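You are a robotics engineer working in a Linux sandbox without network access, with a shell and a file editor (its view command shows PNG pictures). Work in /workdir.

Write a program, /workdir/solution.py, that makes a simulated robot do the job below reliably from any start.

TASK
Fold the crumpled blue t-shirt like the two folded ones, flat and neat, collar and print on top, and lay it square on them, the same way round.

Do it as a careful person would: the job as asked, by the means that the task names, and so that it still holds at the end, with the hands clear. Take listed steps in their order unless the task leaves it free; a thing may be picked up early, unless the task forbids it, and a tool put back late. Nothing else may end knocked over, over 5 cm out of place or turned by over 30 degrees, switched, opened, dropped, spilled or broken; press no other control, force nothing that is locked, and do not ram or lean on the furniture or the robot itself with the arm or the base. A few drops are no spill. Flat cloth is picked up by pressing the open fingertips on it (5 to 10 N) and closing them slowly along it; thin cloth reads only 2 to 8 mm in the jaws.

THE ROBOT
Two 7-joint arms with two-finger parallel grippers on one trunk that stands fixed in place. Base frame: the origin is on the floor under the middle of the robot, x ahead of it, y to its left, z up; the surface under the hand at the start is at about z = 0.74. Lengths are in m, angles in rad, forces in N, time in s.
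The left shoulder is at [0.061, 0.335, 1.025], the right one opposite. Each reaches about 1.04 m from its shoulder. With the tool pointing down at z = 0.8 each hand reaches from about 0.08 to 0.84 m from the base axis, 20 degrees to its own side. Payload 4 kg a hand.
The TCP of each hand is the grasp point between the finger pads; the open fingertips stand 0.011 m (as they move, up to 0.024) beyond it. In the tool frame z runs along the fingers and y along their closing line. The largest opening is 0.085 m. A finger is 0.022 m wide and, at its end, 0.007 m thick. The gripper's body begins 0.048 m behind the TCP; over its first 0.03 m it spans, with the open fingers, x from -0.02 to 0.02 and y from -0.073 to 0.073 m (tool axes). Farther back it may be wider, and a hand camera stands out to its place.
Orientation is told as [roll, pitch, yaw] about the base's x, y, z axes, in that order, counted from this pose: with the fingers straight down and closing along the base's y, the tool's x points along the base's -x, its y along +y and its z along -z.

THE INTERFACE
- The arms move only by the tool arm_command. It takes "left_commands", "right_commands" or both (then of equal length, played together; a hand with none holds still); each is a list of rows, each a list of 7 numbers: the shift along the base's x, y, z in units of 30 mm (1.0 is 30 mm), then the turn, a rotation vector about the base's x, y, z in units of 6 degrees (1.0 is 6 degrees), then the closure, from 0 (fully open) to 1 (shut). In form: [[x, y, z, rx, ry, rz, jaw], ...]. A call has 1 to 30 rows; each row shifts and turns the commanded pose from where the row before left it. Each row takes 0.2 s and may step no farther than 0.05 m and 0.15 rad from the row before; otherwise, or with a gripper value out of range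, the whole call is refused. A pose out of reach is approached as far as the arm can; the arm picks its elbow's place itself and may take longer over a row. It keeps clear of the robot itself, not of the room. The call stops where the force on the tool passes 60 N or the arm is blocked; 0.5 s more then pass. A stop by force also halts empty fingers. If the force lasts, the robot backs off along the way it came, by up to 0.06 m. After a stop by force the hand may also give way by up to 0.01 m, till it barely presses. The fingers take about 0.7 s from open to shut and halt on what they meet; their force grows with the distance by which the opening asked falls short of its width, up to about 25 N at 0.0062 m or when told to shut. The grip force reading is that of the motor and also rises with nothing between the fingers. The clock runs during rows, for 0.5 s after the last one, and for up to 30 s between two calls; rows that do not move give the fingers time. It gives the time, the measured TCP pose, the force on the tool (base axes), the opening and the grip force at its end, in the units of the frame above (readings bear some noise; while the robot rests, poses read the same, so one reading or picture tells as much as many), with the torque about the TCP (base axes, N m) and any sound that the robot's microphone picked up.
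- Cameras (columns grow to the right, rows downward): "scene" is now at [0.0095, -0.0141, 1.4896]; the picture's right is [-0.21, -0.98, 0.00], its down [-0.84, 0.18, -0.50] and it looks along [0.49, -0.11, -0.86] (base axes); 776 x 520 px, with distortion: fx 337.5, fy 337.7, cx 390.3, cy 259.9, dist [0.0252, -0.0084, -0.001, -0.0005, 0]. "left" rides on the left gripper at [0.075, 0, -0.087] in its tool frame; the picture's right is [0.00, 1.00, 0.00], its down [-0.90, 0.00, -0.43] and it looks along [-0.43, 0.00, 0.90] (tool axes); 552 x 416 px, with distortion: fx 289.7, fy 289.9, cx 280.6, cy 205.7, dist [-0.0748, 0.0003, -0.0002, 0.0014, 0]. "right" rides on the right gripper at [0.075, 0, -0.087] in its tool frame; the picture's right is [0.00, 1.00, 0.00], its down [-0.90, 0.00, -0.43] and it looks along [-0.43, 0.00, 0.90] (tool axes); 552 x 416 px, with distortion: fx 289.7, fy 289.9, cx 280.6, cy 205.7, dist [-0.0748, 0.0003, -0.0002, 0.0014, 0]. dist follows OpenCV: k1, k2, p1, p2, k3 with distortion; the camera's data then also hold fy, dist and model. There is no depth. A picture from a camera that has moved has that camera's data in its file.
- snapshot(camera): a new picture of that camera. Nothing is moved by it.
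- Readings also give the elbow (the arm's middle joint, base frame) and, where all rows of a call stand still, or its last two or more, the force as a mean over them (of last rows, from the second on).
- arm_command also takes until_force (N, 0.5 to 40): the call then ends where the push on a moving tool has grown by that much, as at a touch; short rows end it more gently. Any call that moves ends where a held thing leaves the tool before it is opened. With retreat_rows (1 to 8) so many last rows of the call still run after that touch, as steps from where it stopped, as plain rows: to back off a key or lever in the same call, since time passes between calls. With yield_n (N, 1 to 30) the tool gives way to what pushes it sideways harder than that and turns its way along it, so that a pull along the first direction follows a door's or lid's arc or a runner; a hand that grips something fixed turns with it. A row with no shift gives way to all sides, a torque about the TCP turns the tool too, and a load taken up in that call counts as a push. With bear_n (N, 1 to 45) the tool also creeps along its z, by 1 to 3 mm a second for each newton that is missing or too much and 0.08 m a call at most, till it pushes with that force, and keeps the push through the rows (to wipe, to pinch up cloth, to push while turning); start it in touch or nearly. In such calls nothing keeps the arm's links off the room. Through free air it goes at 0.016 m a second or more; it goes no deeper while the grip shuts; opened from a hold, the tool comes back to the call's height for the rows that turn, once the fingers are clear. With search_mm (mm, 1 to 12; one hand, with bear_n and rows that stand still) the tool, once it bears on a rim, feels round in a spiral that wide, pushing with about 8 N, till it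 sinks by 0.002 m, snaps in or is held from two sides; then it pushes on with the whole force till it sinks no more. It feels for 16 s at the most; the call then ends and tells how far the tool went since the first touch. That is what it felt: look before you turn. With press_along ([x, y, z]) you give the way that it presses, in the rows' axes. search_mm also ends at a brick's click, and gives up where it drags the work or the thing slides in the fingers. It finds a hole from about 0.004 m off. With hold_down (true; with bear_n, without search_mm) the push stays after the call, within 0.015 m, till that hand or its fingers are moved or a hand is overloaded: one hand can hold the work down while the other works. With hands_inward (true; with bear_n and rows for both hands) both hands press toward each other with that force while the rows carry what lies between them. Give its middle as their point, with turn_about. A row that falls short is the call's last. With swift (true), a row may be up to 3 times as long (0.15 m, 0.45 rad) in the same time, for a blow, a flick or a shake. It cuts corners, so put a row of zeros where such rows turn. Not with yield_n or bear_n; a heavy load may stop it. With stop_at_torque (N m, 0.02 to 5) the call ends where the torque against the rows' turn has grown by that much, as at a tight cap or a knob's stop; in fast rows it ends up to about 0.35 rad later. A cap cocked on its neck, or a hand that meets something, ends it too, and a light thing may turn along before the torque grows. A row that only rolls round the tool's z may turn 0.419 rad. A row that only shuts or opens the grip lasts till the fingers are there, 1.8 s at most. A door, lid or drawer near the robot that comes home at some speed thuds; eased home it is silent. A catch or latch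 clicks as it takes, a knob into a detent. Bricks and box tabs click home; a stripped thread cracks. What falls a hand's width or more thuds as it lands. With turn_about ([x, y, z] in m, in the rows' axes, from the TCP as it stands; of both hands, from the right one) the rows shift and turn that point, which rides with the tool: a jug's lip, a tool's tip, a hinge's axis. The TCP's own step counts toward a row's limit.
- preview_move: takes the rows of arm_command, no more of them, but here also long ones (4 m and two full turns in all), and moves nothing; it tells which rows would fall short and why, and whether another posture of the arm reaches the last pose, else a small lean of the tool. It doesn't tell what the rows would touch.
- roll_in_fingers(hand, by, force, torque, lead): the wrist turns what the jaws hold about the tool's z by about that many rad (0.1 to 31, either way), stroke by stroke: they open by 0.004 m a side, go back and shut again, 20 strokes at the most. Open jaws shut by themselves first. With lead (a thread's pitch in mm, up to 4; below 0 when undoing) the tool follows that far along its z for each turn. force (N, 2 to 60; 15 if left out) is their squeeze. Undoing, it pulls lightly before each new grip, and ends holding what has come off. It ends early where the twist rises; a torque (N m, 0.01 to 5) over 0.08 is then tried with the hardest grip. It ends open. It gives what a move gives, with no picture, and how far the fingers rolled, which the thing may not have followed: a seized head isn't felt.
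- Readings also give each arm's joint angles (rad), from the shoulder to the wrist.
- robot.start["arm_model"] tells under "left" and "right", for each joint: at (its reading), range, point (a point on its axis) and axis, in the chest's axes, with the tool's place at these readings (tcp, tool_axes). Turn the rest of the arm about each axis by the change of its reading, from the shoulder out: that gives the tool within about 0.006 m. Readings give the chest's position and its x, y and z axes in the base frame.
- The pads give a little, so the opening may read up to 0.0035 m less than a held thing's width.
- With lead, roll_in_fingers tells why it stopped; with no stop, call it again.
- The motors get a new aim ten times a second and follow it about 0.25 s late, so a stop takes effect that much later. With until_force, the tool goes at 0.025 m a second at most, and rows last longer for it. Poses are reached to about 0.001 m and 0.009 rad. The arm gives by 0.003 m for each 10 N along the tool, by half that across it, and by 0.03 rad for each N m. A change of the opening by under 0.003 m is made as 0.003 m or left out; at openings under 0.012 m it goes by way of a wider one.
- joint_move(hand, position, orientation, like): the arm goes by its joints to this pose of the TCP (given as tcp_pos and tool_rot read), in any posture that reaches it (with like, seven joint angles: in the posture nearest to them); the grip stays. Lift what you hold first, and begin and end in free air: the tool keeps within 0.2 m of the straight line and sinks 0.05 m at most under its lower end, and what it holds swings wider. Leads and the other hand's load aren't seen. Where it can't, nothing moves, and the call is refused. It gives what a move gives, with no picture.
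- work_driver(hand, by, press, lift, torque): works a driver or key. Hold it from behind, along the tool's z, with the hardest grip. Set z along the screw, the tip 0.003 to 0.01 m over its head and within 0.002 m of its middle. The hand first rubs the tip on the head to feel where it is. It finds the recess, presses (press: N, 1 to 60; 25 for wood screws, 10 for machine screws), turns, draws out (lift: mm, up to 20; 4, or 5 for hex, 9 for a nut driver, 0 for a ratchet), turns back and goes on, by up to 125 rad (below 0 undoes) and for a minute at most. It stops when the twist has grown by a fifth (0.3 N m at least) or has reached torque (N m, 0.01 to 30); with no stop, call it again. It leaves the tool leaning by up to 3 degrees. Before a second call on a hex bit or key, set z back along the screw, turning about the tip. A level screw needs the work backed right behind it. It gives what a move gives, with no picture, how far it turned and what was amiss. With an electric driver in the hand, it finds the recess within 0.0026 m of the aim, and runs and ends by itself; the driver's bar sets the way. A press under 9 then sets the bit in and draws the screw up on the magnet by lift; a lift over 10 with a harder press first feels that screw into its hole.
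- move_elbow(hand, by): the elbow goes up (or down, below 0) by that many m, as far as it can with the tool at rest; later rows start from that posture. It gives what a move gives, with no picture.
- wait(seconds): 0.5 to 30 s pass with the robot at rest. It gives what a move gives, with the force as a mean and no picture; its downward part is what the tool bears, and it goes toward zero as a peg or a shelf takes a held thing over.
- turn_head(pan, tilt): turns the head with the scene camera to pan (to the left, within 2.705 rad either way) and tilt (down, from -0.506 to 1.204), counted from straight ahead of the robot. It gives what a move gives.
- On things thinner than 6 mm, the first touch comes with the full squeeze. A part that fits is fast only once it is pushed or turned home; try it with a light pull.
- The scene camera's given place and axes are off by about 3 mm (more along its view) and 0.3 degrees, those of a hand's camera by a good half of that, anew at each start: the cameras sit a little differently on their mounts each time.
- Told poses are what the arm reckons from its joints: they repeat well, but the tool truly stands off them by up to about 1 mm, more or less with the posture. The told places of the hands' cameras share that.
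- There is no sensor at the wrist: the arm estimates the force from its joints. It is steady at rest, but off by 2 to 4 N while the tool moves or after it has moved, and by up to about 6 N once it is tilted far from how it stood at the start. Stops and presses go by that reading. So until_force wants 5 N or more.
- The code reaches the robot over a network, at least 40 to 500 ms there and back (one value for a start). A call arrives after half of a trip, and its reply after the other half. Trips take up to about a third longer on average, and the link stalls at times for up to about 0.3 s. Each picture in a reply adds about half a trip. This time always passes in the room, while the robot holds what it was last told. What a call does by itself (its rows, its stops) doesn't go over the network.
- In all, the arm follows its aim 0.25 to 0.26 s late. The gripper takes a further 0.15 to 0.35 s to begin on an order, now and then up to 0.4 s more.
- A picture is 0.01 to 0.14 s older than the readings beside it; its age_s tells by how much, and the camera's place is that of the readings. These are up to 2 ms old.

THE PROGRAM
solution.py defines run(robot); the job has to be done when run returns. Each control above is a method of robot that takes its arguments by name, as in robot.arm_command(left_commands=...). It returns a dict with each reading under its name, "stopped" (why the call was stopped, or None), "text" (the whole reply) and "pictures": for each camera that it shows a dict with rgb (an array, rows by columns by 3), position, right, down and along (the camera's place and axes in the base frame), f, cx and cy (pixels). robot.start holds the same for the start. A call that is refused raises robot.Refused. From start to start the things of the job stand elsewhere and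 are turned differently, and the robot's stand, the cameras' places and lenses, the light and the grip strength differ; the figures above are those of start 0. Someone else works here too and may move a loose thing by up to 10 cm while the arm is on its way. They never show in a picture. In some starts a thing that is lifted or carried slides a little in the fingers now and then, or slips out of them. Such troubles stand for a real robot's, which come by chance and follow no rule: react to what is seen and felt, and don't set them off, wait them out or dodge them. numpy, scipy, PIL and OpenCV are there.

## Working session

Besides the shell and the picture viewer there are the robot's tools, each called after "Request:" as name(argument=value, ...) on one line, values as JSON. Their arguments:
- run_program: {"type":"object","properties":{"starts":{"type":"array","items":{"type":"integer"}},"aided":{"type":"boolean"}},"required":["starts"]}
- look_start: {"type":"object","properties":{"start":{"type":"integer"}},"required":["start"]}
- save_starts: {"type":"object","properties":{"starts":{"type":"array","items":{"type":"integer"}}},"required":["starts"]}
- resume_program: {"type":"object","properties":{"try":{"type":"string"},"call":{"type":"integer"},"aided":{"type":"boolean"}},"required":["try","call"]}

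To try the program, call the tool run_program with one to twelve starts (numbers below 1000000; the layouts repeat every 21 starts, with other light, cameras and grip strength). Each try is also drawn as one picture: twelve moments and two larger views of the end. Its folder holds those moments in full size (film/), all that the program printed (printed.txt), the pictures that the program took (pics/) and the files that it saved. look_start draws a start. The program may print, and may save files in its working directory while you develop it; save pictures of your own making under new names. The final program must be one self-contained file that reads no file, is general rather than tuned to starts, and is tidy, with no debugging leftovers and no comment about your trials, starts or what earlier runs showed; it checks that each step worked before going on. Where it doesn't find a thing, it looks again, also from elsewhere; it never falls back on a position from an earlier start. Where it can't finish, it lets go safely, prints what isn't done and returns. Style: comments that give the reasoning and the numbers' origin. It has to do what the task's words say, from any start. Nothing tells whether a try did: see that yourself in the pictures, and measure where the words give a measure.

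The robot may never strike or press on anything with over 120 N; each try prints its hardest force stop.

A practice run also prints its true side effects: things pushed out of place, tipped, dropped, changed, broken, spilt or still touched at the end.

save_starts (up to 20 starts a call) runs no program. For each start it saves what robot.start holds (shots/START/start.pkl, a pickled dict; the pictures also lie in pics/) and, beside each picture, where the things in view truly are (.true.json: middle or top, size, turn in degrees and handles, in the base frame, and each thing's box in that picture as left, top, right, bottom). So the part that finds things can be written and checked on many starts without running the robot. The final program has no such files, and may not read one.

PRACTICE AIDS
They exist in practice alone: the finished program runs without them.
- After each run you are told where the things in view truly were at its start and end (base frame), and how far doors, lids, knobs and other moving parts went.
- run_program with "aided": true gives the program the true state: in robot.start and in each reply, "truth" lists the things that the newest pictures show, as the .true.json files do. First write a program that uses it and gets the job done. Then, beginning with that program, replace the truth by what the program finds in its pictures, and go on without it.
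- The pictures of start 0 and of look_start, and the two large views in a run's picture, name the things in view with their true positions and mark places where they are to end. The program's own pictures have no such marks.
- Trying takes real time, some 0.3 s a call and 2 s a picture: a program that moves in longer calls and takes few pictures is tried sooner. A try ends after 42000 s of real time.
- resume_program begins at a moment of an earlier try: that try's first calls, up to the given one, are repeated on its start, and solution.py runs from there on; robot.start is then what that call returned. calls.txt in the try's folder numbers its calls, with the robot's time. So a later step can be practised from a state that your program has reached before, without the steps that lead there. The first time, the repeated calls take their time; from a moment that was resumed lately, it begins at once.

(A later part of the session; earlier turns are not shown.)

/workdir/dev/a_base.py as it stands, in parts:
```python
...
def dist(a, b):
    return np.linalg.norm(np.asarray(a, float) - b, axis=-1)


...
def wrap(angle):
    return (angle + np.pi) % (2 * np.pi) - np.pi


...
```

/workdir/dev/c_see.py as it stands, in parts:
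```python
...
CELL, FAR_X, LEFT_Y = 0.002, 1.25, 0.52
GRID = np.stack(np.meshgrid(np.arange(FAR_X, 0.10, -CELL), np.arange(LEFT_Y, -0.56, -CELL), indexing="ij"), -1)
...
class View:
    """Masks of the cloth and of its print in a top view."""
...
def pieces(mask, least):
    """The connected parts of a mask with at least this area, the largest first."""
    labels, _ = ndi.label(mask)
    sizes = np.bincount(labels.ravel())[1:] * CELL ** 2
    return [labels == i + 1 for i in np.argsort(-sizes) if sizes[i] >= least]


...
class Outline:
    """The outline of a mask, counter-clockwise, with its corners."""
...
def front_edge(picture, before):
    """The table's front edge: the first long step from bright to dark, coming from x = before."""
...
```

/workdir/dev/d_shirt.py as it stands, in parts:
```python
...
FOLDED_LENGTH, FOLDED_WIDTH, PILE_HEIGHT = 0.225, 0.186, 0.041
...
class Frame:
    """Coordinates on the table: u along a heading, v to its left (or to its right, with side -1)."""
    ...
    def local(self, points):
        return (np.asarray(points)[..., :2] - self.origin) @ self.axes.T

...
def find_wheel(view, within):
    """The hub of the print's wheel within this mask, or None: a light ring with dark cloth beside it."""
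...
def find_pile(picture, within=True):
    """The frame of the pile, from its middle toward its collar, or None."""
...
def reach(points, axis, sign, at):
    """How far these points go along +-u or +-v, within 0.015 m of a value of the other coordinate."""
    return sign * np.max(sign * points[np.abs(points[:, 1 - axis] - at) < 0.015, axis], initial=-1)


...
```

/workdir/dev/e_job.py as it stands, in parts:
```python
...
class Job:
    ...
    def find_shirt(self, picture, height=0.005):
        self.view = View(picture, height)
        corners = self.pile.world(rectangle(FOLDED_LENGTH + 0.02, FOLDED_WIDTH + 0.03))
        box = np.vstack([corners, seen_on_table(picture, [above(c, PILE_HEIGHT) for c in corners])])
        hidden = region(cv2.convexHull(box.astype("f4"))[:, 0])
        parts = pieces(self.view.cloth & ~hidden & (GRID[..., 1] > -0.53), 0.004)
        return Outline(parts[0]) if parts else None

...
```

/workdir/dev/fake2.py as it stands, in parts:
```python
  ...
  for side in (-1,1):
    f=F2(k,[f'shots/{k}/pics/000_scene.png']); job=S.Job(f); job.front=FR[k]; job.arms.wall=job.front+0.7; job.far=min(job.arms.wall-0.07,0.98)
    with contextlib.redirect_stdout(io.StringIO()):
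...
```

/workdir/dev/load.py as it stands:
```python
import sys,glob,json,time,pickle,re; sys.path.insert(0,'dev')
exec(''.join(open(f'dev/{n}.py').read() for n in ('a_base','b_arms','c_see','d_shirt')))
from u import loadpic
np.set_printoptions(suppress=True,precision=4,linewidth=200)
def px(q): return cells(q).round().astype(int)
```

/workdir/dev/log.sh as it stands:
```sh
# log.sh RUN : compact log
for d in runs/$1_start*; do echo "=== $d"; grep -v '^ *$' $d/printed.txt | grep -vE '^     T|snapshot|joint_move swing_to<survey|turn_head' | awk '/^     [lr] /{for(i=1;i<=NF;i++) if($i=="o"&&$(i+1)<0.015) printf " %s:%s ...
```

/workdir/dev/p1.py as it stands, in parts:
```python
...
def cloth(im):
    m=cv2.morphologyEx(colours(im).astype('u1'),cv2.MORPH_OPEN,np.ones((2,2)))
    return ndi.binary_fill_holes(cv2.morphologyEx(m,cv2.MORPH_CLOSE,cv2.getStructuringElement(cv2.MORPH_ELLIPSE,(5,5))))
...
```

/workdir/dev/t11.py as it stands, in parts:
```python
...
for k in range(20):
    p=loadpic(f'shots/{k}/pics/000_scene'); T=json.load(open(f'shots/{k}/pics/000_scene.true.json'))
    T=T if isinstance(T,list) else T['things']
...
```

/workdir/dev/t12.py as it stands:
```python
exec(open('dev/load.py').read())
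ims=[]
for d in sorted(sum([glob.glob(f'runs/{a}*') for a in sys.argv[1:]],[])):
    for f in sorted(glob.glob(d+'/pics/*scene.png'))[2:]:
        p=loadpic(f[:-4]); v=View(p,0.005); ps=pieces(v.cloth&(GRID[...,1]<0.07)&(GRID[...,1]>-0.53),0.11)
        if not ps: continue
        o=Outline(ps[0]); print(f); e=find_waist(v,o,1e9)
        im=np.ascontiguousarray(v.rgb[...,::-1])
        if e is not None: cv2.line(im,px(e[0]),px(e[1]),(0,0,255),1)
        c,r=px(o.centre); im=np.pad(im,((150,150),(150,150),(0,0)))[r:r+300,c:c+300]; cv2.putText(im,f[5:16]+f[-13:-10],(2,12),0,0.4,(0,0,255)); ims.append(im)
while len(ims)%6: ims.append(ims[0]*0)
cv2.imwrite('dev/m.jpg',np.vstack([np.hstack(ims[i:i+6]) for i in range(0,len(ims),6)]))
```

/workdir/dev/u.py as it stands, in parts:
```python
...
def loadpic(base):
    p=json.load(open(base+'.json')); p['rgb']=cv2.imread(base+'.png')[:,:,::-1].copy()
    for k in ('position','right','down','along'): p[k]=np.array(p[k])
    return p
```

```bash
cd /workdir; python3 dev/fin.py 019; for d in runs/019*; do grep -h "T \[\[" $d/printed.txt | sed 's/ box.*//' | awk '{printf "%s ", $NF}'; echo; done; sh dev/log.sh 019 | cut -c1-200 | awk '/^===/{print; p=0} /^waist/{p=1} p' | grep -v "pile now"; python3 - <<'E'
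import cv2,glob,numpy as np
rows=[]
for d in sorted(glob.glob('runs/019*')):
    rows.append(np.hstack([cv2.resize(cv2.imread(f)[60:330,60:500],None,fx=1.5,fy=1.5) for f in sorted(glob.glob(d+'/pics/*right.png'))[-2:]]))
cv2.imwrite('dev/m2.jpg',np.vstack(rows))
E
```

```text
019_start0 seen pile [-0.005  0.003] top 0.823 neck [0.115 0.005] box [[0.096, -0.1], [0.092, 0.088], [-0.11, 0.089], [-0.113, -0.091]] own [[0.065, -0.002, 0.001], [0.068, -0.05, 0.006], [0.027, 0.005, 0.01], [-0.011, -0.031, 0.001]]
019_start13 seen pile [ 0.002 -0.001] top 0.82 neck [0.095 0.001] box [[0.087, -0.098], [0.079, 0.091], [-0.12, 0.086], [-0.119, -0.092]] own [[0.051, 0.024, 0.001], [0.07, -0.07, 0.005], [0.011, 0.015, 0.013], [-0.003, -0.041, 0.001]]
019_start19 seen pile [-0.001 -0.001] top 0.819 neck [0.119 0.001] box [[0.096, 0.086], [-0.117, 0.074], [-0.109, -0.091], [0.094, -0.101]] own [[0.058, -0.007, 0.001], [0.076, -0.065, 0.008], [0.033, 0.014, 0.012], [0.009, -0.04, 0.001]]
019_start7 seen pile [0.001 0.002] top 0.826 neck [0.114 0.005] box [[0.087, 0.093], [-0.11, 0.097], [-0.106, -0.085], [0.095, -0.105]] own [[0.059, 0.006, 0.005], [0.056, -0.076, 0.005], [0.034, 0.009, 0.011], [-0.019, -0.014, 0.001]]
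0.813 0.905 0.798 0.768 0.776 0.778 1.172 0.824 0.823 0.823 0.823 
0.813 0.908 0.788 0.774 0.776 0.771 1.171 0.82 0.82 0.82 0.82 
0.813 0.912 0.795 0.77 0.781 0.77 1.17 0.819 0.819 0.819 0.819 
0.813 0.911 0.791 0.769 0.763 0.766 1.174 0.826 0.826 0.826 0.826 
=== runs/019_start0
waist [array([ 0.638, -0.13 ]), array([ 0.377, -0.202])] -74.4 seen [ 0.271  0.003  0.004  0.078 -0.002  0.023] error 0.9 area 0.1317
#19 [84.7] pinch<halve 13  l:0.0035/24.3 r:0.0031/24.5
#20 [91.2] halve 23  l:0.0035/25.2 r:0.0031/24.9
#21 [94.3] park<halve 7 
half [ 0.432 -0.026] -38.7 seen [ 0.087  0.234 -0.004 -0.009  0.091  0.003  0.159 -0.161] error 2.0 area 0.0778
#23 [105.0] pinch<fold_onto_pile 13  l:0.0047/24.4 r:0.0059/25.5
#24 [108.2] fold_onto_pile 9  l:0.0043/25.4 r:0.0059/25.3
#26 [116.6] fold_onto_pile 30  l:0.0039/24.7 r:0.0055/25.0
#27 [117.8] fold_onto_pile 2  l:0.0039/24.5 r:0.0055/24.4
#28 [121.3] park<peek 9 
#29 [123.5] side_view<peek 6 
#31 [126.5] side_view<peek 7 
#32 [131.6] peek 21 
#33 [133.4] park<peek 3 
#34 [136.0] side_view<peek 7 
#36 [139.1] side_view<peek 7 
#37 [141.3] peek<peek 7 
packet u -0.123 0.125 v -0.105 0.095 overhang [0.013 0.012] wheel [ 0.008 -0.   ]
#39 [144.2] park 6 
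=== runs/019_start13
waist [array([ 0.658, -0.135]), array([ 0.402, -0.201])] -75.7 seen [ 0.264  0.003  0.002  0.084 -0.008  0.036] error 1.1 area 0.1275
#19 [82.0] pinch<halve 13  l:0.0036/25.4 r:0.004/25.6
#20 [88.6] halve 23  l:0.0036/26.0 r:0.004/25.6
#21 [92.1] park<halve 7 
half [ 0.422 -0.107] -34.9 seen [ 0.081  0.224 -0.012  0.     0.091  0.001  0.163 -0.154] error 1.7 area 0.0739
#23 [98.3] pinch<fold_onto_pile 14  l:0.0052/25.6 r:0.006/20.9
#24 [101.7] fold_onto_pile 9  l:0.0052/25.9 r:0.006/20.8
#26 [110.4] fold_onto_pile 30  l:0.0044/25.8 r:0.0056/19.5
#27 [111.2] fold_onto_pile 1  l:0.0044/25.1 r:0.0056/20.1
#28 [114.8] park<peek 8 
#29 [116.8] side_view<peek 6 
#31 [120.0] side_view<peek 6 
#32 [124.6] peek 20 
#33 [125.7] park<peek 2 
#34 [128.0] side_view<peek 6 
#36 [130.4] side_view<peek 6 
#37 [133.9] peek<peek 8 
packet u -0.137 0.104 v -0.099 0.102 overhang [0.024 0.009] wheel [-0.005  0.01 ]
#39 [136.6] park 7 
=== runs/019_start19
waist [array([ 0.775, -0.139]), array([ 0.506, -0.206])] -76.0 seen [ 0.277  0.002  0.003  0.08   0.002 -0.015] error 0.2 area 0.1328
#19 [77.0] pinch<halve 13  l:0.0024/45.4 r:0.0032/44.9
#20 [83.9] halve 23  l:0.002/44.7 r:0.0028/45.2
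#21 [87.5] park<halve 7 
half [ 0.489 -0.079] -37.8 seen [ 0.09   0.236 -0.007 -0.001  0.098  0.003  0.16  -0.161] error 2.3 area 0.0787
#23 [94.1] pinch<fold_onto_pile 13  l:0.0044/44.9 r:0.0048/44.4
#24 [97.6] fold_onto_pile 9  l:0.004/44.5 r:0.0048/44.8
#26 [105.0] fold_onto_pile 28  l:0.004/44.6 r:0.0044/44.7
#27 [108.8] park<peek 8 
#28 [111.9] side_view<peek 6 
#30 [115.8] side_view<peek 8 
#31 [121.3] peek 20 
#32 [122.7] park<peek 2 
#33 [126.2] side_view<peek 8 
#35 [129.7] side_view<peek 8 
#36 [132.1] peek<peek 5 
packet u -0.123 0.124 v -0.104 0.094 overhang [0.011 0.011] wheel [0.011 0.002]
#38 [133.9] park 4 
=== runs/019_start7
waist [array([ 0.678, -0.139]), array([ 0.406, -0.204])] -76.7 seen [ 0.279  0.002  0.002  0.078 -0.003  0.036] error 0.3 area 0.137
#19 [81.1] pinch<halve 13  l:0.0028/33.7 r:0.0032/33.5
#20 [87.4] halve 23  l:0.0028/33.8 r:0.0032/33.6
#21 [90.9] park<halve 7 
half [ 0.439 -0.016] -39.0 seen [ 0.087  0.232 -0.008 -0.004  0.086  0.004  0.161 -0.159] error 2.2 area 0.0766
#23 [100.1] pinch<fold_onto_pile 13  l:0.0046/33.5 r:0.0063/33.5
#24 [103.5] fold_onto_pile 9  l:0.0046/34.2 r:0.0059/34.4
#26 [110.8] fold_onto_pile 28  l:0.0035/33.8 r:0.0056/33.8
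#27 [113.8] park<peek 9 
#28 [116.2] side_view<peek 6 
#30 [119.4] side_view<peek 7 
#31 [124.1] peek 20 stopped in row 17 (left hand): the arm was blocked (upper arm on something outside); the commanded pose is now the measured o
#32 [125.5] park<peek 3 
#33 [128.1] side_view<peek 7 
#35 [131.5] side_view<peek 7 
#36 [134.0] peek<peek 6 
packet u -0.121 0.118 v -0.108 0.106 overhang [0.008 0.015] wheel [0.003 0.   ]
#38 [136.1] park 5 
```

View /workdir/dev/m.jpg

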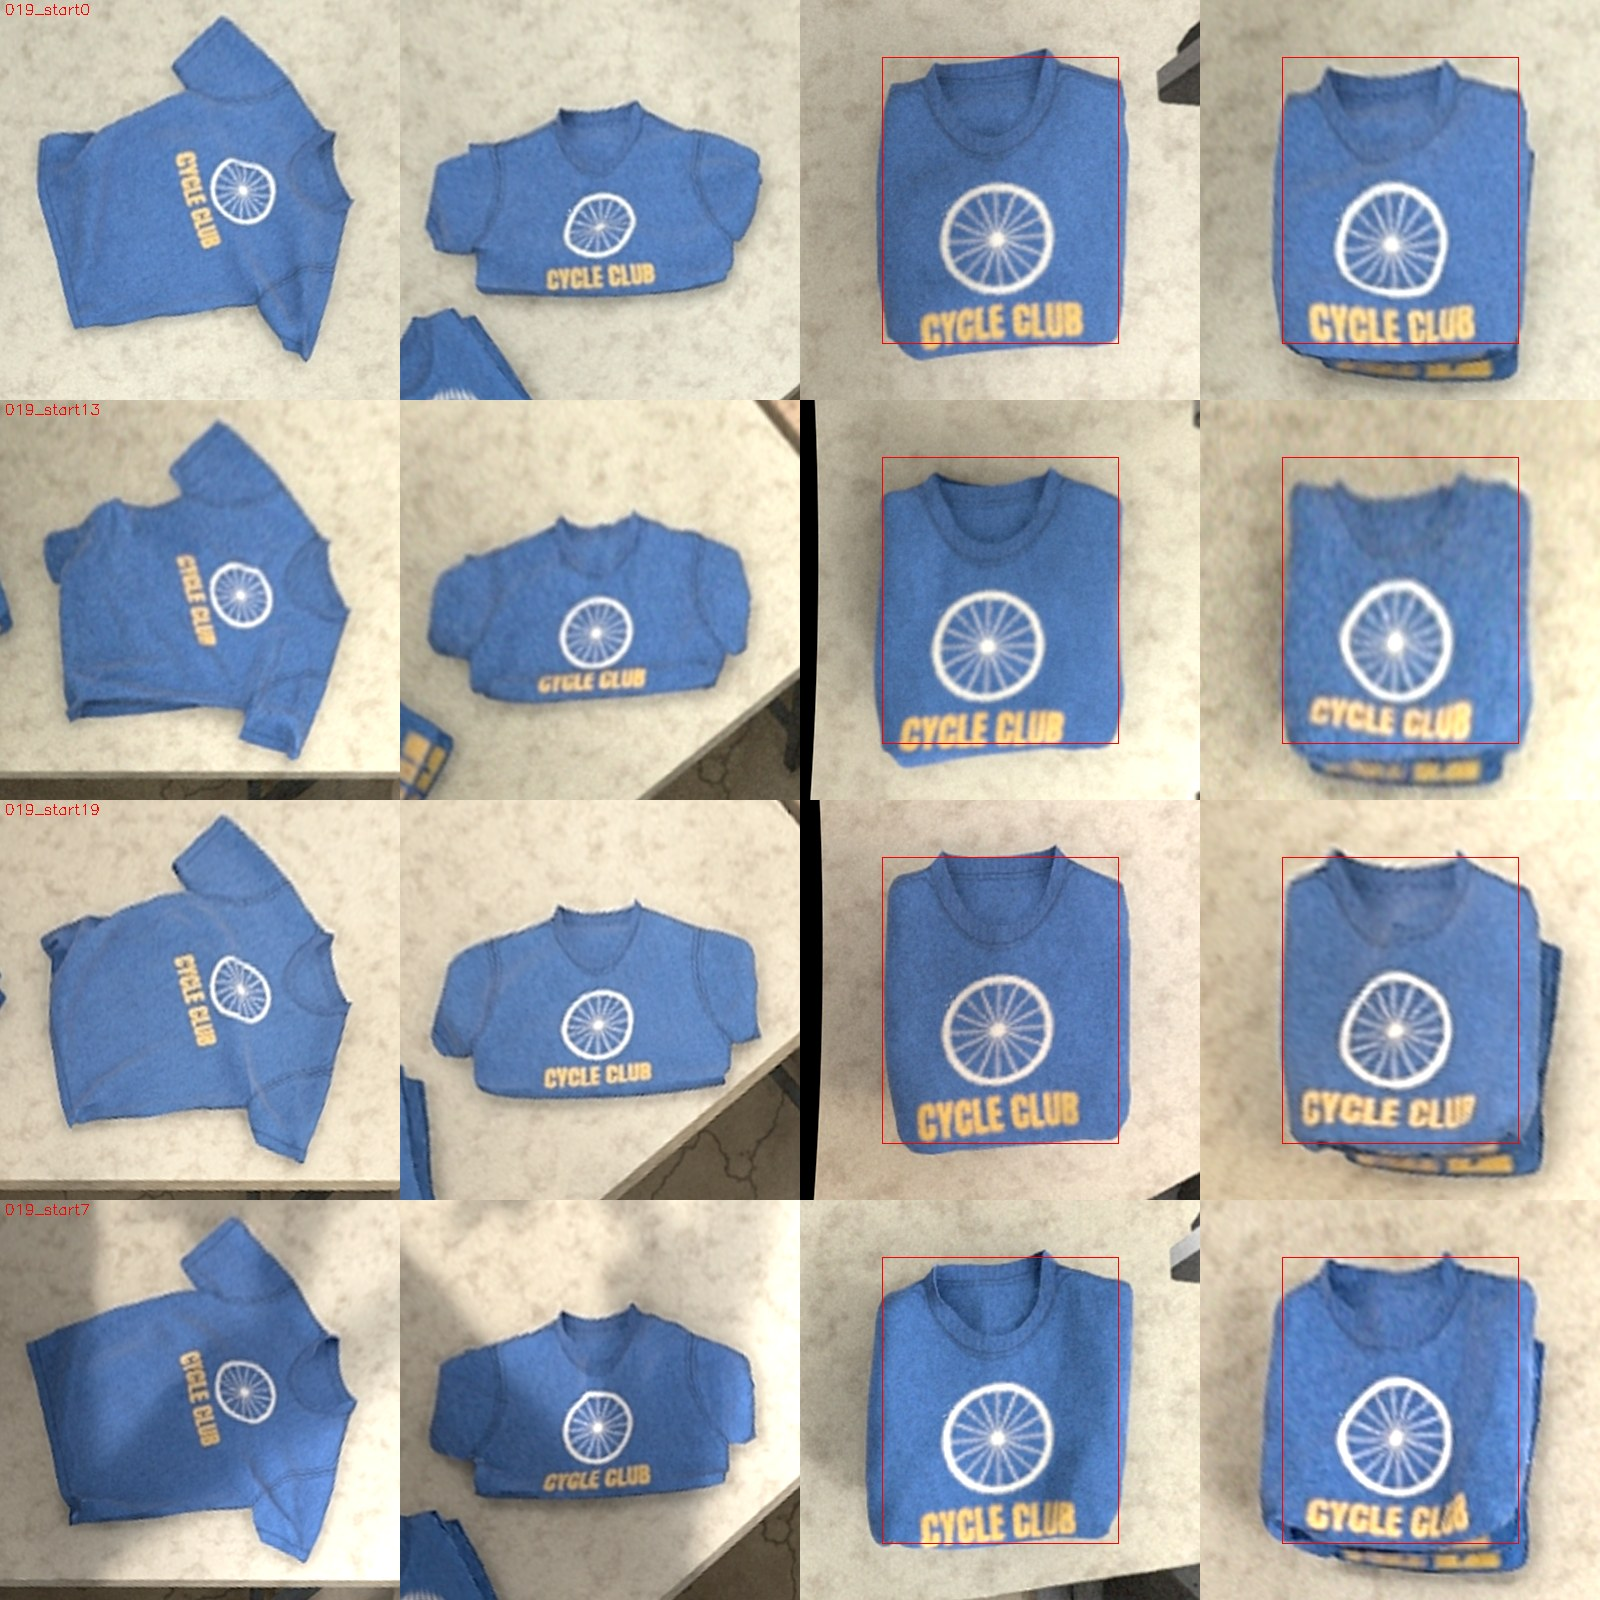

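View /workdir/dev/m2.jpg

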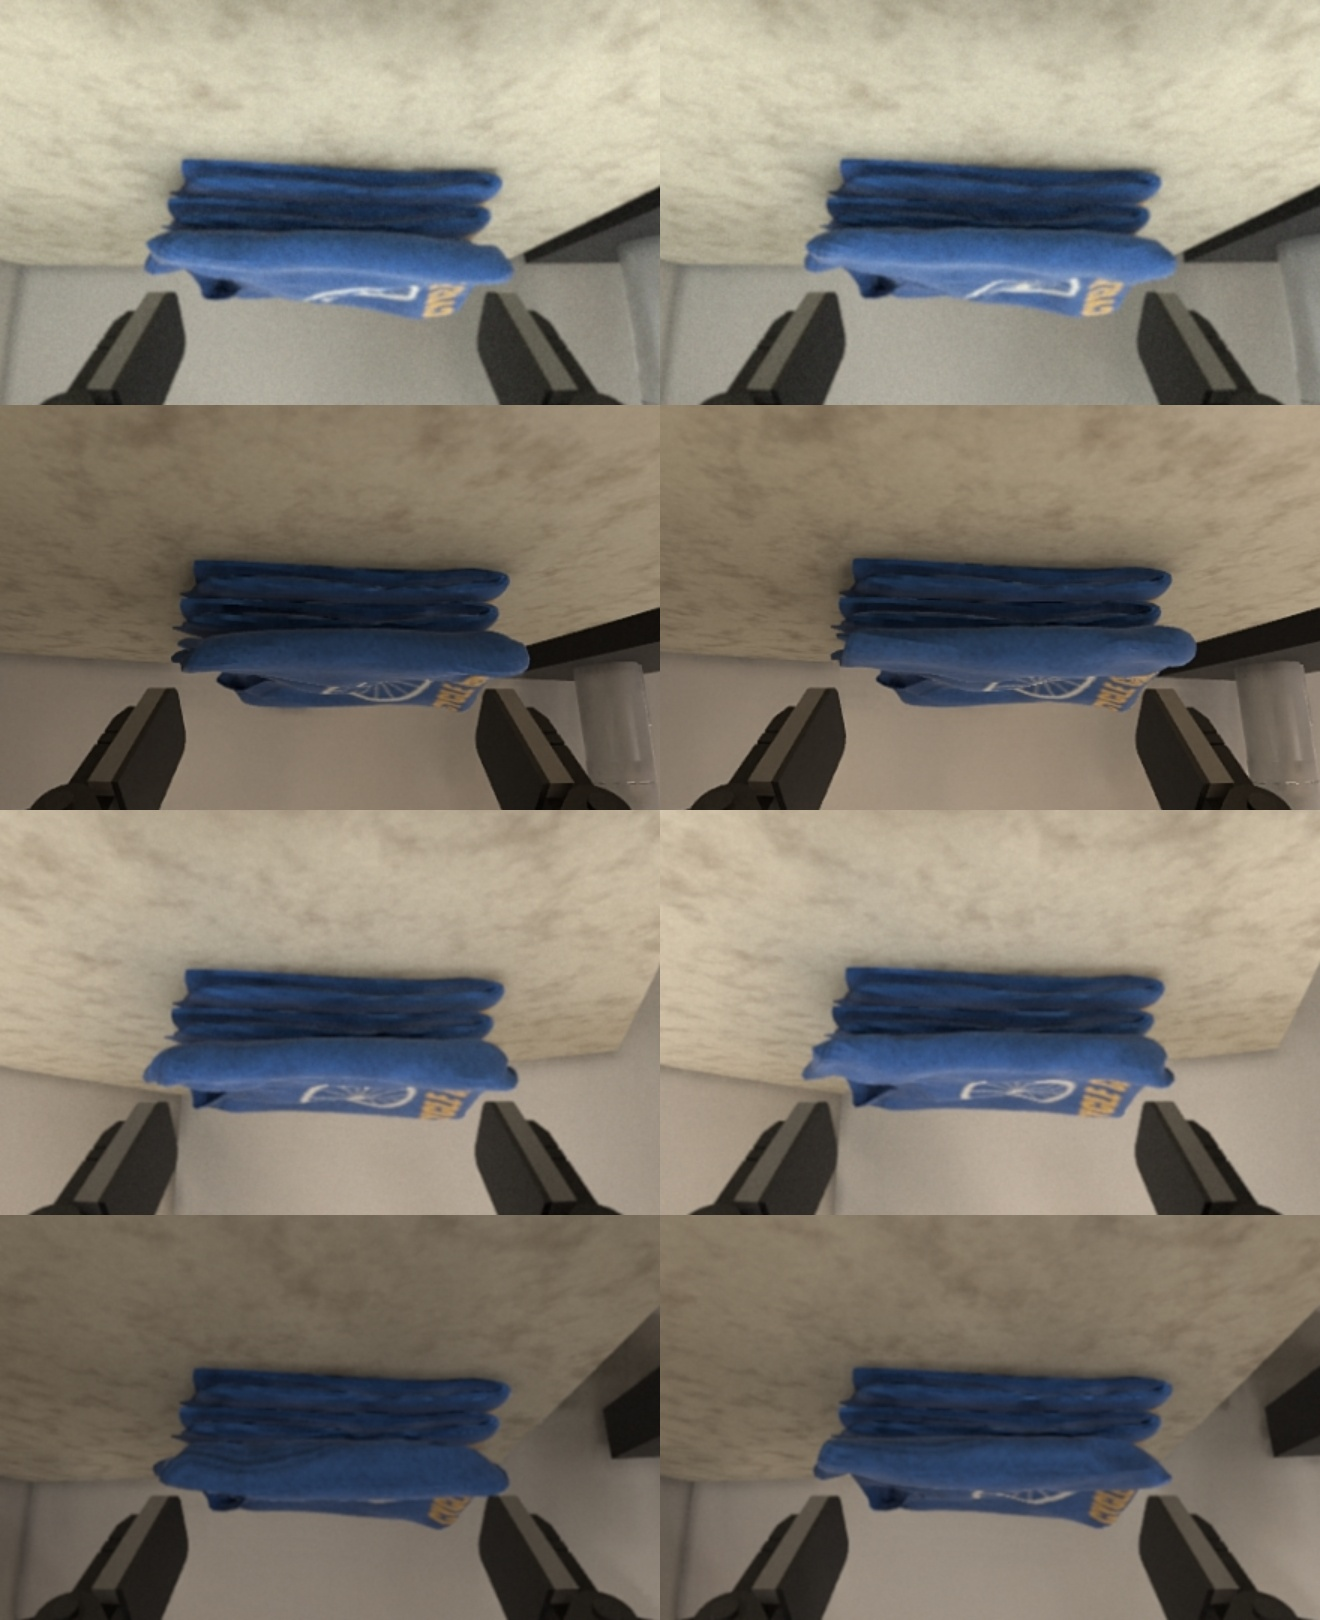

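```bash
cd /workdir; grep -A3 "blocked" runs/019_start7/printed.txt | cut -c1-260; cat > dev/t21.py <<'E'
exec(open('dev/load.py').read()); exec(open('dev/e_job.py').read())
for d in sorted(sum([glob.glob(f'runs/{a}*') for a in sys.argv[1:]],[])):
    pics=sorted(glob.glob(d+'/pics/*scene.png')); pile=find_pile(loadpic(pics[1][:-4]),GRID[...,1]>0.05)
    f=sorted(glob.glob(d+'/pics/*left.png'))[-1]; p=loadpic(f[:-4]); v=View(p,PILE_HEIGHT+0.015)
    o=Outline(pieces(v.cloth & (dist(GRID, pile.origin) < 0.25), 0.02)[0]); cloth=pile.local(o.points); out=[]
    for axis,sign in ((0,-1),(0,1),(1,-1),(1,1)):
        prof=[sign*reach(cloth,axis,sign,a) for a in np.linspace(-0.07,0.07,8)]; out+= [np.median(prof),np.max(sign*cloth[:,axis])]
    J=Job.__new__(Job); J.pile=pile; s=J.find_shirt(loadpic(pics[-1][:-4]))
    w=find_wheel(v,dist(GRID,pile.origin)<0.15)
    r=cv2.minAreaRect(cloth.astype('f4'))
    print(d[5:].ljust(12),(np.array(out)*1000).round().astype(int),'fill',round(o.area/np.prod(np.ptp(cloth,axis=0)+CELL),3),'rect',np.round(r[1],3),'wheel',None if w is None else (pile.local(w)+[0.034,0]).round(3),'beside',s and round(s.area,4))
E
python3 dev/t21.py 015 018 019; python3 dev/t12.py 012 013 014 015 017 018 019 | cut -c1-220 | tail -60
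```

```text
#31 [1712s t=124.1] arm_command peek<work 20 stopped in row 17 (left hand): the arm was blocked (upper arm on something outside); the commanded pose is now the measured one
     l [0.436 0.241 0.86 ] face 0.00 z -0.01,0.01 F [-0.5, 0.2, 0.4] o 0.0399 0.0 elb [0.24 0.36 1.4 ]
#32 [1714s t=125.5] arm_command park<peek<work 3 
     l [0.659 0.12  1.04 ] face 0.00 z 0.34,0.00 F [-1.9, 0.4, 0.1] o 0.0399 0.1 elb [0.29 0.29 1.38]
015_start13  [117 119 101 109 112 121 117 122] fill 0.813 rect [0.226 0.244] wheel [-0.01  -0.005] beside None
015_start18  [118 121 120 127  89  95 117 121] fill 0.815 rect [0.244 0.216] wheel [0.008 0.007] beside None
015_start5   [117 121 118 121  95 104 115 124] fill 0.808 rect [0.226 0.242] wheel [ 0.013 -0.001] beside None
015_start9   [118 120 103 114  94  95 101 106] fill 0.845 rect [0.233 0.199] wheel [-0.003 -0.007] beside None
018_start18  [108 111 112 119 108 108  90  92] fill 0.892 rect [0.201 0.229] wheel [ 0.017 -0.009] beside None
018_start19  [108 111 119 126 115 116  85  89] fill 0.89 rect [0.204 0.236] wheel [ 0.019 -0.019] beside None
018_start5   [116 122 118 122 114 114  89  90] fill 0.887 rect [0.204 0.245] wheel [ 0.014 -0.025] beside None
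018_start9   [114 117 114 120 113 115  89  92] fill 0.887 rect [0.203 0.236] wheel [ 0.012 -0.023] beside None
019_start0   [116 123 117 125 104 105  95  95] fill 0.882 rect [0.248 0.2  ] wheel [ 0.008 -0.   ] beside None
019_start13  [126 137  97 104  96  99  99 102] fill 0.863 rect [0.239 0.2  ] wheel [-0.005  0.01 ] beside None
019_start19  [118 123 118 124 103 104  94  94] fill 0.884 rect [0.241 0.201] wheel [0.011 0.002] beside None
019_start7   [116 121 108 118 106 108 105 106] fill 0.865 rect [0.213 0.24 ] wheel [0.003 0.   ] beside None
runs/013_start9/pics/052_scene.png
runs/013_start9/pics/059_scene.png
runs/014_start10/pics/025_scene.png
waist [array([ 0.6258, -0.0893]), array([ 0.3732, -0.1956])] -67.2 seen [ 0.274   0.0021  0.0042  0.0754 -0.0106  0.0569] error 1.6 area 0.1234
runs/014_start16/pics/025_scene.png
waist [array([ 0.7676, -0.1308]), array([ 0.5056, -0.1958])] -76.1 seen [ 0.2699  0.0032  0.0027  0.0817  0.0023 -0.0282] error 0.6 area 0.1301
runs/014_start16/pics/031_scene.png
waist [array([ 0.7583, -0.1184]), array([ 0.4953, -0.194 ])] -73.9 seen [ 0.2736  0.0024  0.0037  0.0818  0.0014 -0.0413] error 0.6 area 0.1294
runs/014_start5/pics/025_scene.png
waist [array([ 0.8601, -0.1426]), array([ 0.601 , -0.1989])] -77.7 seen [ 0.2651  0.0036  0.0017  0.0882 -0.0003  0.0563] error 1.3 area 0.132
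runs/014_start9/pics/025_scene.png
waist [array([ 0.6495, -0.1306]), array([ 0.3778, -0.2048])] -74.7 seen [ 0.2817  0.0023  0.0021  0.0769 -0.004  -0.006 ] error 0.3 area 0.1337
runs/015_start13/pics/025_scene.png
waist [array([ 0.6609, -0.1116]), array([ 0.3958, -0.1983])] -71.9 seen [ 0.2789  0.0021  0.0037  0.0774 -0.0059  0.0037] error 0.7 area 0.1272
runs/015_start18/pics/025_scene.png
waist [array([ 0.6571, -0.1334]), array([ 0.3758, -0.1981])] -77.1 seen [ 0.2887  0.0026  0.0019  0.0786 -0.0031 -0.0119] error 0.3 area 0.1383
runs/015_start5/pics/024_scene.png
waist [array([ 0.8764, -0.1391]), array([ 0.6018, -0.2006])] -77.4 seen [ 0.2814  0.0021  0.0017  0.0783 -0.006  -0.0103] error 0.3 area 0.137
runs/015_start9/pics/025_scene.png
waist [array([ 0.6421, -0.1346]), array([ 0.3679, -0.2019])] -76.2 seen [ 0.2824  0.0013  0.0025  0.0774 -0.0066  0.0039] error 0.4 area 0.1326
runs/017_start18/pics/025_scene.png
waist [array([ 0.6529, -0.1384]), array([ 0.3819, -0.1994])] -77.3 seen [ 0.2778  0.0027  0.0019  0.0788 -0.001  -0.0058] error 0.2 area 0.1359
runs/017_start18/pics/059_scene.png
waist [array([ 0.7566, -0.0626]), array([ 0.6183, -0.3194])] -28.3 seen [ 0.2917  0.0064  0.0017  0.0956 -0.0049  0.12  ] error 4.2 area 0.1349
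runs/017_start18/pics/061_scene.png
waist [array([ 0.7568, -0.0784]), array([ 0.6179, -0.3249])] -29.4 seen [ 0.2829  0.0038  0.0025  0.0919 -0.0049  0.1117] error 1.6 area 0.1319
runs/017_start18/pics/067_scene.png
runs/017_start18/pics/074_scene.png
waist [array([ 0.8007, -0.1937]), array([ 0.5213, -0.1559])] -97.7 seen [ 0.282   0.0052  0.0027  0.1009 -0.0096 -0.0099] error 3.7 area 0.1253
runs/017_start19/pics/025_scene.png
waist [array([ 0.7596, -0.1193]), array([ 0.4938, -0.2049])] -72.1 seen [ 0.2793  0.0017  0.003   0.076  -0.0052  0.0131] error 0.6 area 0.1332
runs/017_start19/pics/067_scene.png
waist [array([ 0.777 , -0.1314]), array([ 0.4957, -0.2009])] -76.1 seen [ 0.2898  0.0024  0.0029  0.0767 -0.0018 -0.0243] error 0.6 area 0.1388
runs/017_start5/pics/025_scene.png
waist [array([ 0.8479, -0.1071]), array([ 0.5958, -0.2023])] -69.3 seen [ 0.2695  0.004   0.0043  0.0896 -0.007   0.0692] error 2.1 area 0.1216
runs/017_start5/pics/059_scene.png
waist [array([ 0.8329, -0.1   ]), array([ 0.8479, -0.3924])] 2.9 seen [ 0.2928  0.005   0.0075  0.1404  0.003  -0.0892] error 27.9 area 0.1189
runs/017_start5/pics/061_scene.png
runs/017_start5/pics/067_scene.png
waist [array([ 0.5873, -0.2261]), array([ 0.8741, -0.282 ])] 79.0 seen [0.2922 0.0021 0.0016 0.0809 0.001  0.0295] error 0.4 area 0.1338
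runs/017_start9/pics/025_scene.png
waist [array([ 0.638 , -0.1274]), array([ 0.369 , -0.2069])] -73.5 seen [ 0.2805  0.002   0.0043  0.0793 -0.0063  0.0373] error 0.9 area 0.1286
runs/017_start9/pics/068_scene.png
waist [array([ 0.6489, -0.137 ]), array([ 0.3777, -0.2054])] -75.9 seen [0.2797 0.0031 0.0019 0.0843 0.0005 0.0299] error 0.2 area 0.137
runs/018_start18/pics/025_scene.png
waist [array([ 0.6483, -0.1358]), array([ 0.3798, -0.2037])] -75.8 seen [ 0.277   0.0026  0.002   0.0778 -0.006   0.0435] error 0.5 area 0.1342
runs/018_start19/pics/025_scene.png
waist [array([ 0.7665, -0.1187]), array([ 0.4978, -0.2   ])] -73.1 seen [ 0.2807  0.0025  0.0019  0.079  -0.0046 -0.0332] error 0.3 area 0.1299
runs/018_start5/pics/025_scene.png
waist [array([ 0.8665, -0.1296]), array([ 0.6018, -0.1973])] -75.7 seen [0.2732 0.0026 0.0022 0.0806 0.0048 0.0001] error 0.4 area 0.1315
runs/018_start9/pics/025_scene.png
waist [array([ 0.6365, -0.1208]), array([ 0.3695, -0.2007])] -73.3 seen [ 0.2787  0.002   0.0024  0.0818 -0.0031  0.011 ] error 0.1 area 0.1292
runs/019_start0/pics/025_scene.png
waist [array([ 0.6382, -0.1297]), array([ 0.3774, -0.2023])] -74.4 seen [ 0.2707  0.0031  0.0035  0.078  -0.002   0.0231] error 0.9 area 0.1317
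runs/019_start13/pics/025_scene.png
waist [array([ 0.6577, -0.1351]), array([ 0.4018, -0.2005])] -75.7 seen [ 0.2641  0.0026  0.0017  0.0839 -0.0078  0.0364] error 1.1 area 0.1275
runs/019_start19/pics/025_scene.png
waist [array([ 0.7745, -0.1385]), array([ 0.5058, -0.2057])] -76.0 seen [ 0.2769  0.0023  0.0026  0.0803  0.0016 -0.0154] error 0.2 area 0.1328
runs/019_start7/pics/025_scene.png
waist [array([ 0.6779, -0.1392]), array([ 0.4064, -0.2035])] -76.7 seen [ 0.279   0.0017  0.0023  0.0783 -0.0035  0.0355] error 0.3 area 0.137
```

Request:
save_starts(starts=[21,22,23,24,25,26,27,28,29,30,31,32,33,34,35,36,37,38,39,40])

```text
shots/21: start.pkl, pics/000_scene.true.json, pics/000_right.true.json, pics/000_left.true.json
shots/22: start.pkl, pics/000_scene.true.json, pics/000_right.true.json, pics/000_left.true.json
shots/23: start.pkl, pics/000_scene.true.json, pics/000_right.true.json, pics/000_left.true.json
shots/24: start.pkl, pics/000_scene.true.json, pics/000_right.true.json, pics/000_left.true.json
shots/25: start.pkl, pics/000_scene.true.json, pics/000_right.true.json, pics/000_left.true.json
shots/26: start.pkl, pics/000_scene.true.json, pics/000_right.true.json, pics/000_left.true.json
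shots/27: start.pkl, pics/000_scene.true.json, pics/000_right.true.json, pics/000_left.true.json
shots/28: start.pkl, pics/000_scene.true.json, pics/000_right.true.json, pics/000_left.true.json
shots/29: start.pkl, pics/000_scene.true.json, pics/000_right.true.json, pics/000_left.true.json
shots/30: start.pkl, pics/000_scene.true.json, pics/000_right.true.json, pics/000_left.true.json
shots/31: start.pkl, pics/000_scene.true.json, pics/000_right.true.json, pics/000_left.true.json
shots/32: start.pkl, pics/000_scene.true.json, pics/000_right.true.json, pics/000_left.true.json
shots/33: start.pkl, pics/000_scene.true.json, pics/000_right.true.json, pics/000_left.true.json
shots/34: start.pkl, pics/000_scene.true.json, pics/000_right.true.json, pics/000_left.true.json
shots/35: start.pkl, pics/000_scene.true.json, pics/000_right.true.json, pics/000_left.true.json
shots/36: start.pkl, pics/000_scene.true.json, pics/000_right.true.json, pics/000_left.true.json
shots/37: start.pkl, pics/000_scene.true.json, pics/000_right.true.json, pics/000_left.true.json
shots/38: start.pkl, pics/000_scene.true.json, pics/000_right.true.json, pics/000_left.true.json
shots/39: start.pkl, pics/000_scene.true.json, pics/000_right.true.json, pics/000_left.true.json
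shots/40: start.pkl, pics/000_scene.true.json, pics/000_right.true.json, pics/000_left.true.json
```

```bash
cd /workdir; cat > dev/t22.py <<'E'
import re,glob,numpy as np
rows=[]
for f in sorted(glob.glob('runs/01[4-9]*/printed.txt')):
    head=''
    for l in open(f):
        if l.startswith('#'): head=l
        m=re.match(r'\s+l \[(.*?)\] face (\S+) z (\S+),(\S+) .* elb \[(.*?)\]',l)
        if m:
            tip=np.array(m[1].split(),float); z=np.array([float(m[3]),float(m[4]),0]); z[2]=-np.sqrt(max(1-z@z,0)); w=tip-0.3335*z; e=np.array(m[5].split(),float)
            if e[1]>0.30: rows.append((e[1],f[5:-12],w.round(2),e,head.split()[4:6]))
for r in sorted(rows,key=lambda r:-r[0])[:40]: print(r[1:])
E
python3 dev/t22.py; cat > dev/t23.py <<'E'
exec(open('dev/load.py').read()); exec(open('dev/e_job.py').read())
ims=[]
for k in map(int,sys.argv[1:]):
    p=loadpic(f'shots/{k}/pics/000_scene'); T=json.load(open(f'shots/{k}/pics/000_scene.true.json'))
    T=T if isinstance(T,list) else T.get('things',T.get('truth'))
    top=max([t for t in T if 'folded' in t['name']],key=lambda t:t['centre'][2],default=None)
    pile=find_pile(p)
    if top and pile:
        true=Frame(top['centre'][:2],np.radians(top['yaw']+90)); print(k,true.local(pile.origin),round(np.degrees(wrap(pile.angle-true.angle)),1),'front',front_edge(p,pile.origin[0]))
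    else: print(k,'none',top is not None)
    v=View(p,0.005); im=v.rgb[230:,20:450,::-1].copy(); c=v.cloth[230:,20:450]; im[c^ndi.binary_erosion(c)]=(0,0,255); cv2.putText(im,str(k),(4,16),0,0.6,(0,0,255)); ims.append(cv2.resize(im,None,fx=0.9,fy=0.9))
cv2.imwrite('dev/m.jpg',np.vstack([np.hstack(ims[i:i+4]) for i in range(0,len(ims),4)]))
E
python3 dev/t23.py $(seq 21 40)
```

```text
('014_start9', array([0.55, 0.2 , 1.35]), array([0.29, 0.38, 1.38]), ['park<peek<halve_and_stack', '7'])
('014_start16', array([0.53, 0.15, 1.34]), array([0.31, 0.37, 1.36]), ['park<fold_sides<work', '8'])
('018_start18', array([0.55, 0.12, 1.35]), array([0.36, 0.36, 1.32]), ['park<work', '8'])
('018_start9', array([0.55, 0.12, 1.35]), array([0.35, 0.36, 1.33]), ['park<work', '7'])
('019_start7', array([0.44, 0.24, 1.19]), array([0.24, 0.36, 1.4 ]), ['peek<work', '20'])
('014_start16', array([0.43, 0.16, 1.38]), array([0.18, 0.35, 1.43]), ['swing_to<survey<work'])
('014_start16', array([0.53, 0.15, 1.44]), array([0.3 , 0.35, 1.37]), ['park<fold_sides<work', '2'])
('015_start13', array([0.52, 0.17, 1.35]), array([0.27, 0.35, 1.39]), ['swing_to<survey<work'])
('017_start19', array([0.5 , 0.2 , 1.34]), array([0.23, 0.35, 1.41]), ['swing_to<survey<work'])
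('017_start5', array([0.59, 0.16, 1.06]), array([0.42, 0.35, 1.24]), ['play<halve<work', '4'])
('018_start19', array([0.5 , 0.2 , 1.34]), array([0.23, 0.35, 1.41]), ['swing_to<survey<work'])
('019_start13', array([0.52, 0.17, 1.35]), array([0.27, 0.35, 1.39]), ['swing_to<survey<work'])
('019_start19', array([0.5 , 0.2 , 1.34]), array([0.23, 0.35, 1.41]), ['swing_to<survey<work'])
('014_start10', array([0.52, 0.15, 1.35]), array([0.27, 0.34, 1.39]), ['swing_to<survey<work'])
('014_start9', array([0.52, 0.14, 1.34]), array([0.29, 0.34, 1.38]), ['swing_to<survey<work'])
('014_start9', array([0.55, 0.2 , 1.35]), array([0.27, 0.34, 1.39]), ['park<fold_sides<work', '8'])
('015_start13', array([0.55, 0.11, 1.35]), array([0.33, 0.34, 1.35]), ['park<work', '7'])
('015_start13', array([0.55, 0.12, 1.35]), array([0.33, 0.34, 1.35]), ['park<clear', '2'])
('015_start18', array([0.55, 0.12, 1.35]), array([0.32, 0.34, 1.35]), ['park<clear', '2'])
('015_start9', array([0.52, 0.14, 1.34]), array([0.29, 0.34, 1.38]), ['swing_to<survey<work'])
('015_start9', array([0.55, 0.12, 1.35]), array([0.33, 0.34, 1.35]), ['park<work', '7'])
('016_start18', array([0.55, 0.12, 1.35]), array([0.32, 0.34, 1.36]), ['park', '8'])
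('017_start9', array([0.52, 0.14, 1.34]), array([0.29, 0.34, 1.38]), ['swing_to<survey<work'])
('018_start9', array([0.52, 0.14, 1.34]), array([0.29, 0.34, 1.38]), ['swing_to<survey<work'])
('014_start5', array([0.51, 0.18, 1.33]), array([0.24, 0.33, 1.4 ]), ['swing_to<survey<work'])
('015_start18', array([0.55, 0.12, 1.35]), array([0.32, 0.33, 1.36]), ['park<work', '8'])
('015_start5', array([0.51, 0.18, 1.33]), array([0.24, 0.33, 1.4 ]), ['swing_to<survey<work'])
('017_start5', array([0.51, 0.18, 1.33]), array([0.24, 0.33, 1.4 ]), ['swing_to<survey<work'])
('018_start19', array([0.52, 0.24, 1.46]), array([0.22, 0.33, 1.41]), ['play<fold_onto_pile<work', '10'])
('018_start5', array([0.51, 0.18, 1.33]), array([0.24, 0.33, 1.4 ]), ['swing_to<survey<work'])
('019_start0', array([0.43, 0.21, 1.19]), array([0.24, 0.33, 1.41]), ['peek<work', '21'])
('018_start5', array([0.52, 0.23, 1.45]), array([0.21, 0.32, 1.42]), ['play<fold_onto_pile<work', '11'])
('019_start19', array([0.55, 0.12, 1.35]), array([0.3 , 0.32, 1.37]), ['park<work', '4'])
('014_start10', array([0.54, 0.2 , 1.35]), array([0.26, 0.31, 1.4 ]), ['park<peek<halve_and_stack', '8'])
('017_start5', array([0.62, 0.1 , 1.1 ]), array([0.42, 0.31, 1.24]), ['play<halve<work', '30'])
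('019_start13', array([0.54, 0.18, 1.19]), array([0.31, 0.31, 1.36]), ['peek<work', '20'])
('019_start7', array([0.55, 0.12, 1.35]), array([0.3 , 0.31, 1.37]), ['park<peek<work', '9'])
21 [0.0007 0.0049] 0.3 front 0.19199999999999906
22 [-0.0052 -0.0025] -0.2 front 0.18799999999999906
23 [-0.007  -0.0014] -0.5 front 0.29199999999999915
24 [-0.0042  0.001 ] -0.4 front 0.29199999999999915
25 [-0.0008 -0.004 ] -0.8 front 0.39599999999999924
26 [-0.0026 -0.0005] -0.1 front 0.49399999999999933
27 [-0.0018 -0.0001] 0.8 front 0.29199999999999915
28 [-0.0084 -0.001 ] -0.6 front 0.28799999999999915
29 [-0.004   0.0022] -1.0 front 0.29399999999999915
30 [ 0.0053 -0.0032] -1.0 front 0.2479999999999991
31 [ 0.0015 -0.0004] -1.2 front 0.19599999999999906
32 [-0.0057  0.0047] -0.3 front 0.18599999999999905
33 [-0.0029 -0.0038] 0.2 front 0.2399999999999991
34 [-0.      0.0028] -1.0 front 0.29599999999999915
35 [-0.0081  0.0097] -0.4 front 0.28799999999999915
36 [-0.0059  0.0026] -0.1 front 0.19199999999999906
37 [ 0.0028 -0.0064] -0.3 front 0.39999999999999925
38 [ 0.0056 -0.0001] 0.5 front 0.30199999999999916
39 [0.004  0.0054] -0.0 front 0.19199999999999906
40 [ 0.0005 -0.0009] -0.2 front 0.39599999999999924
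```

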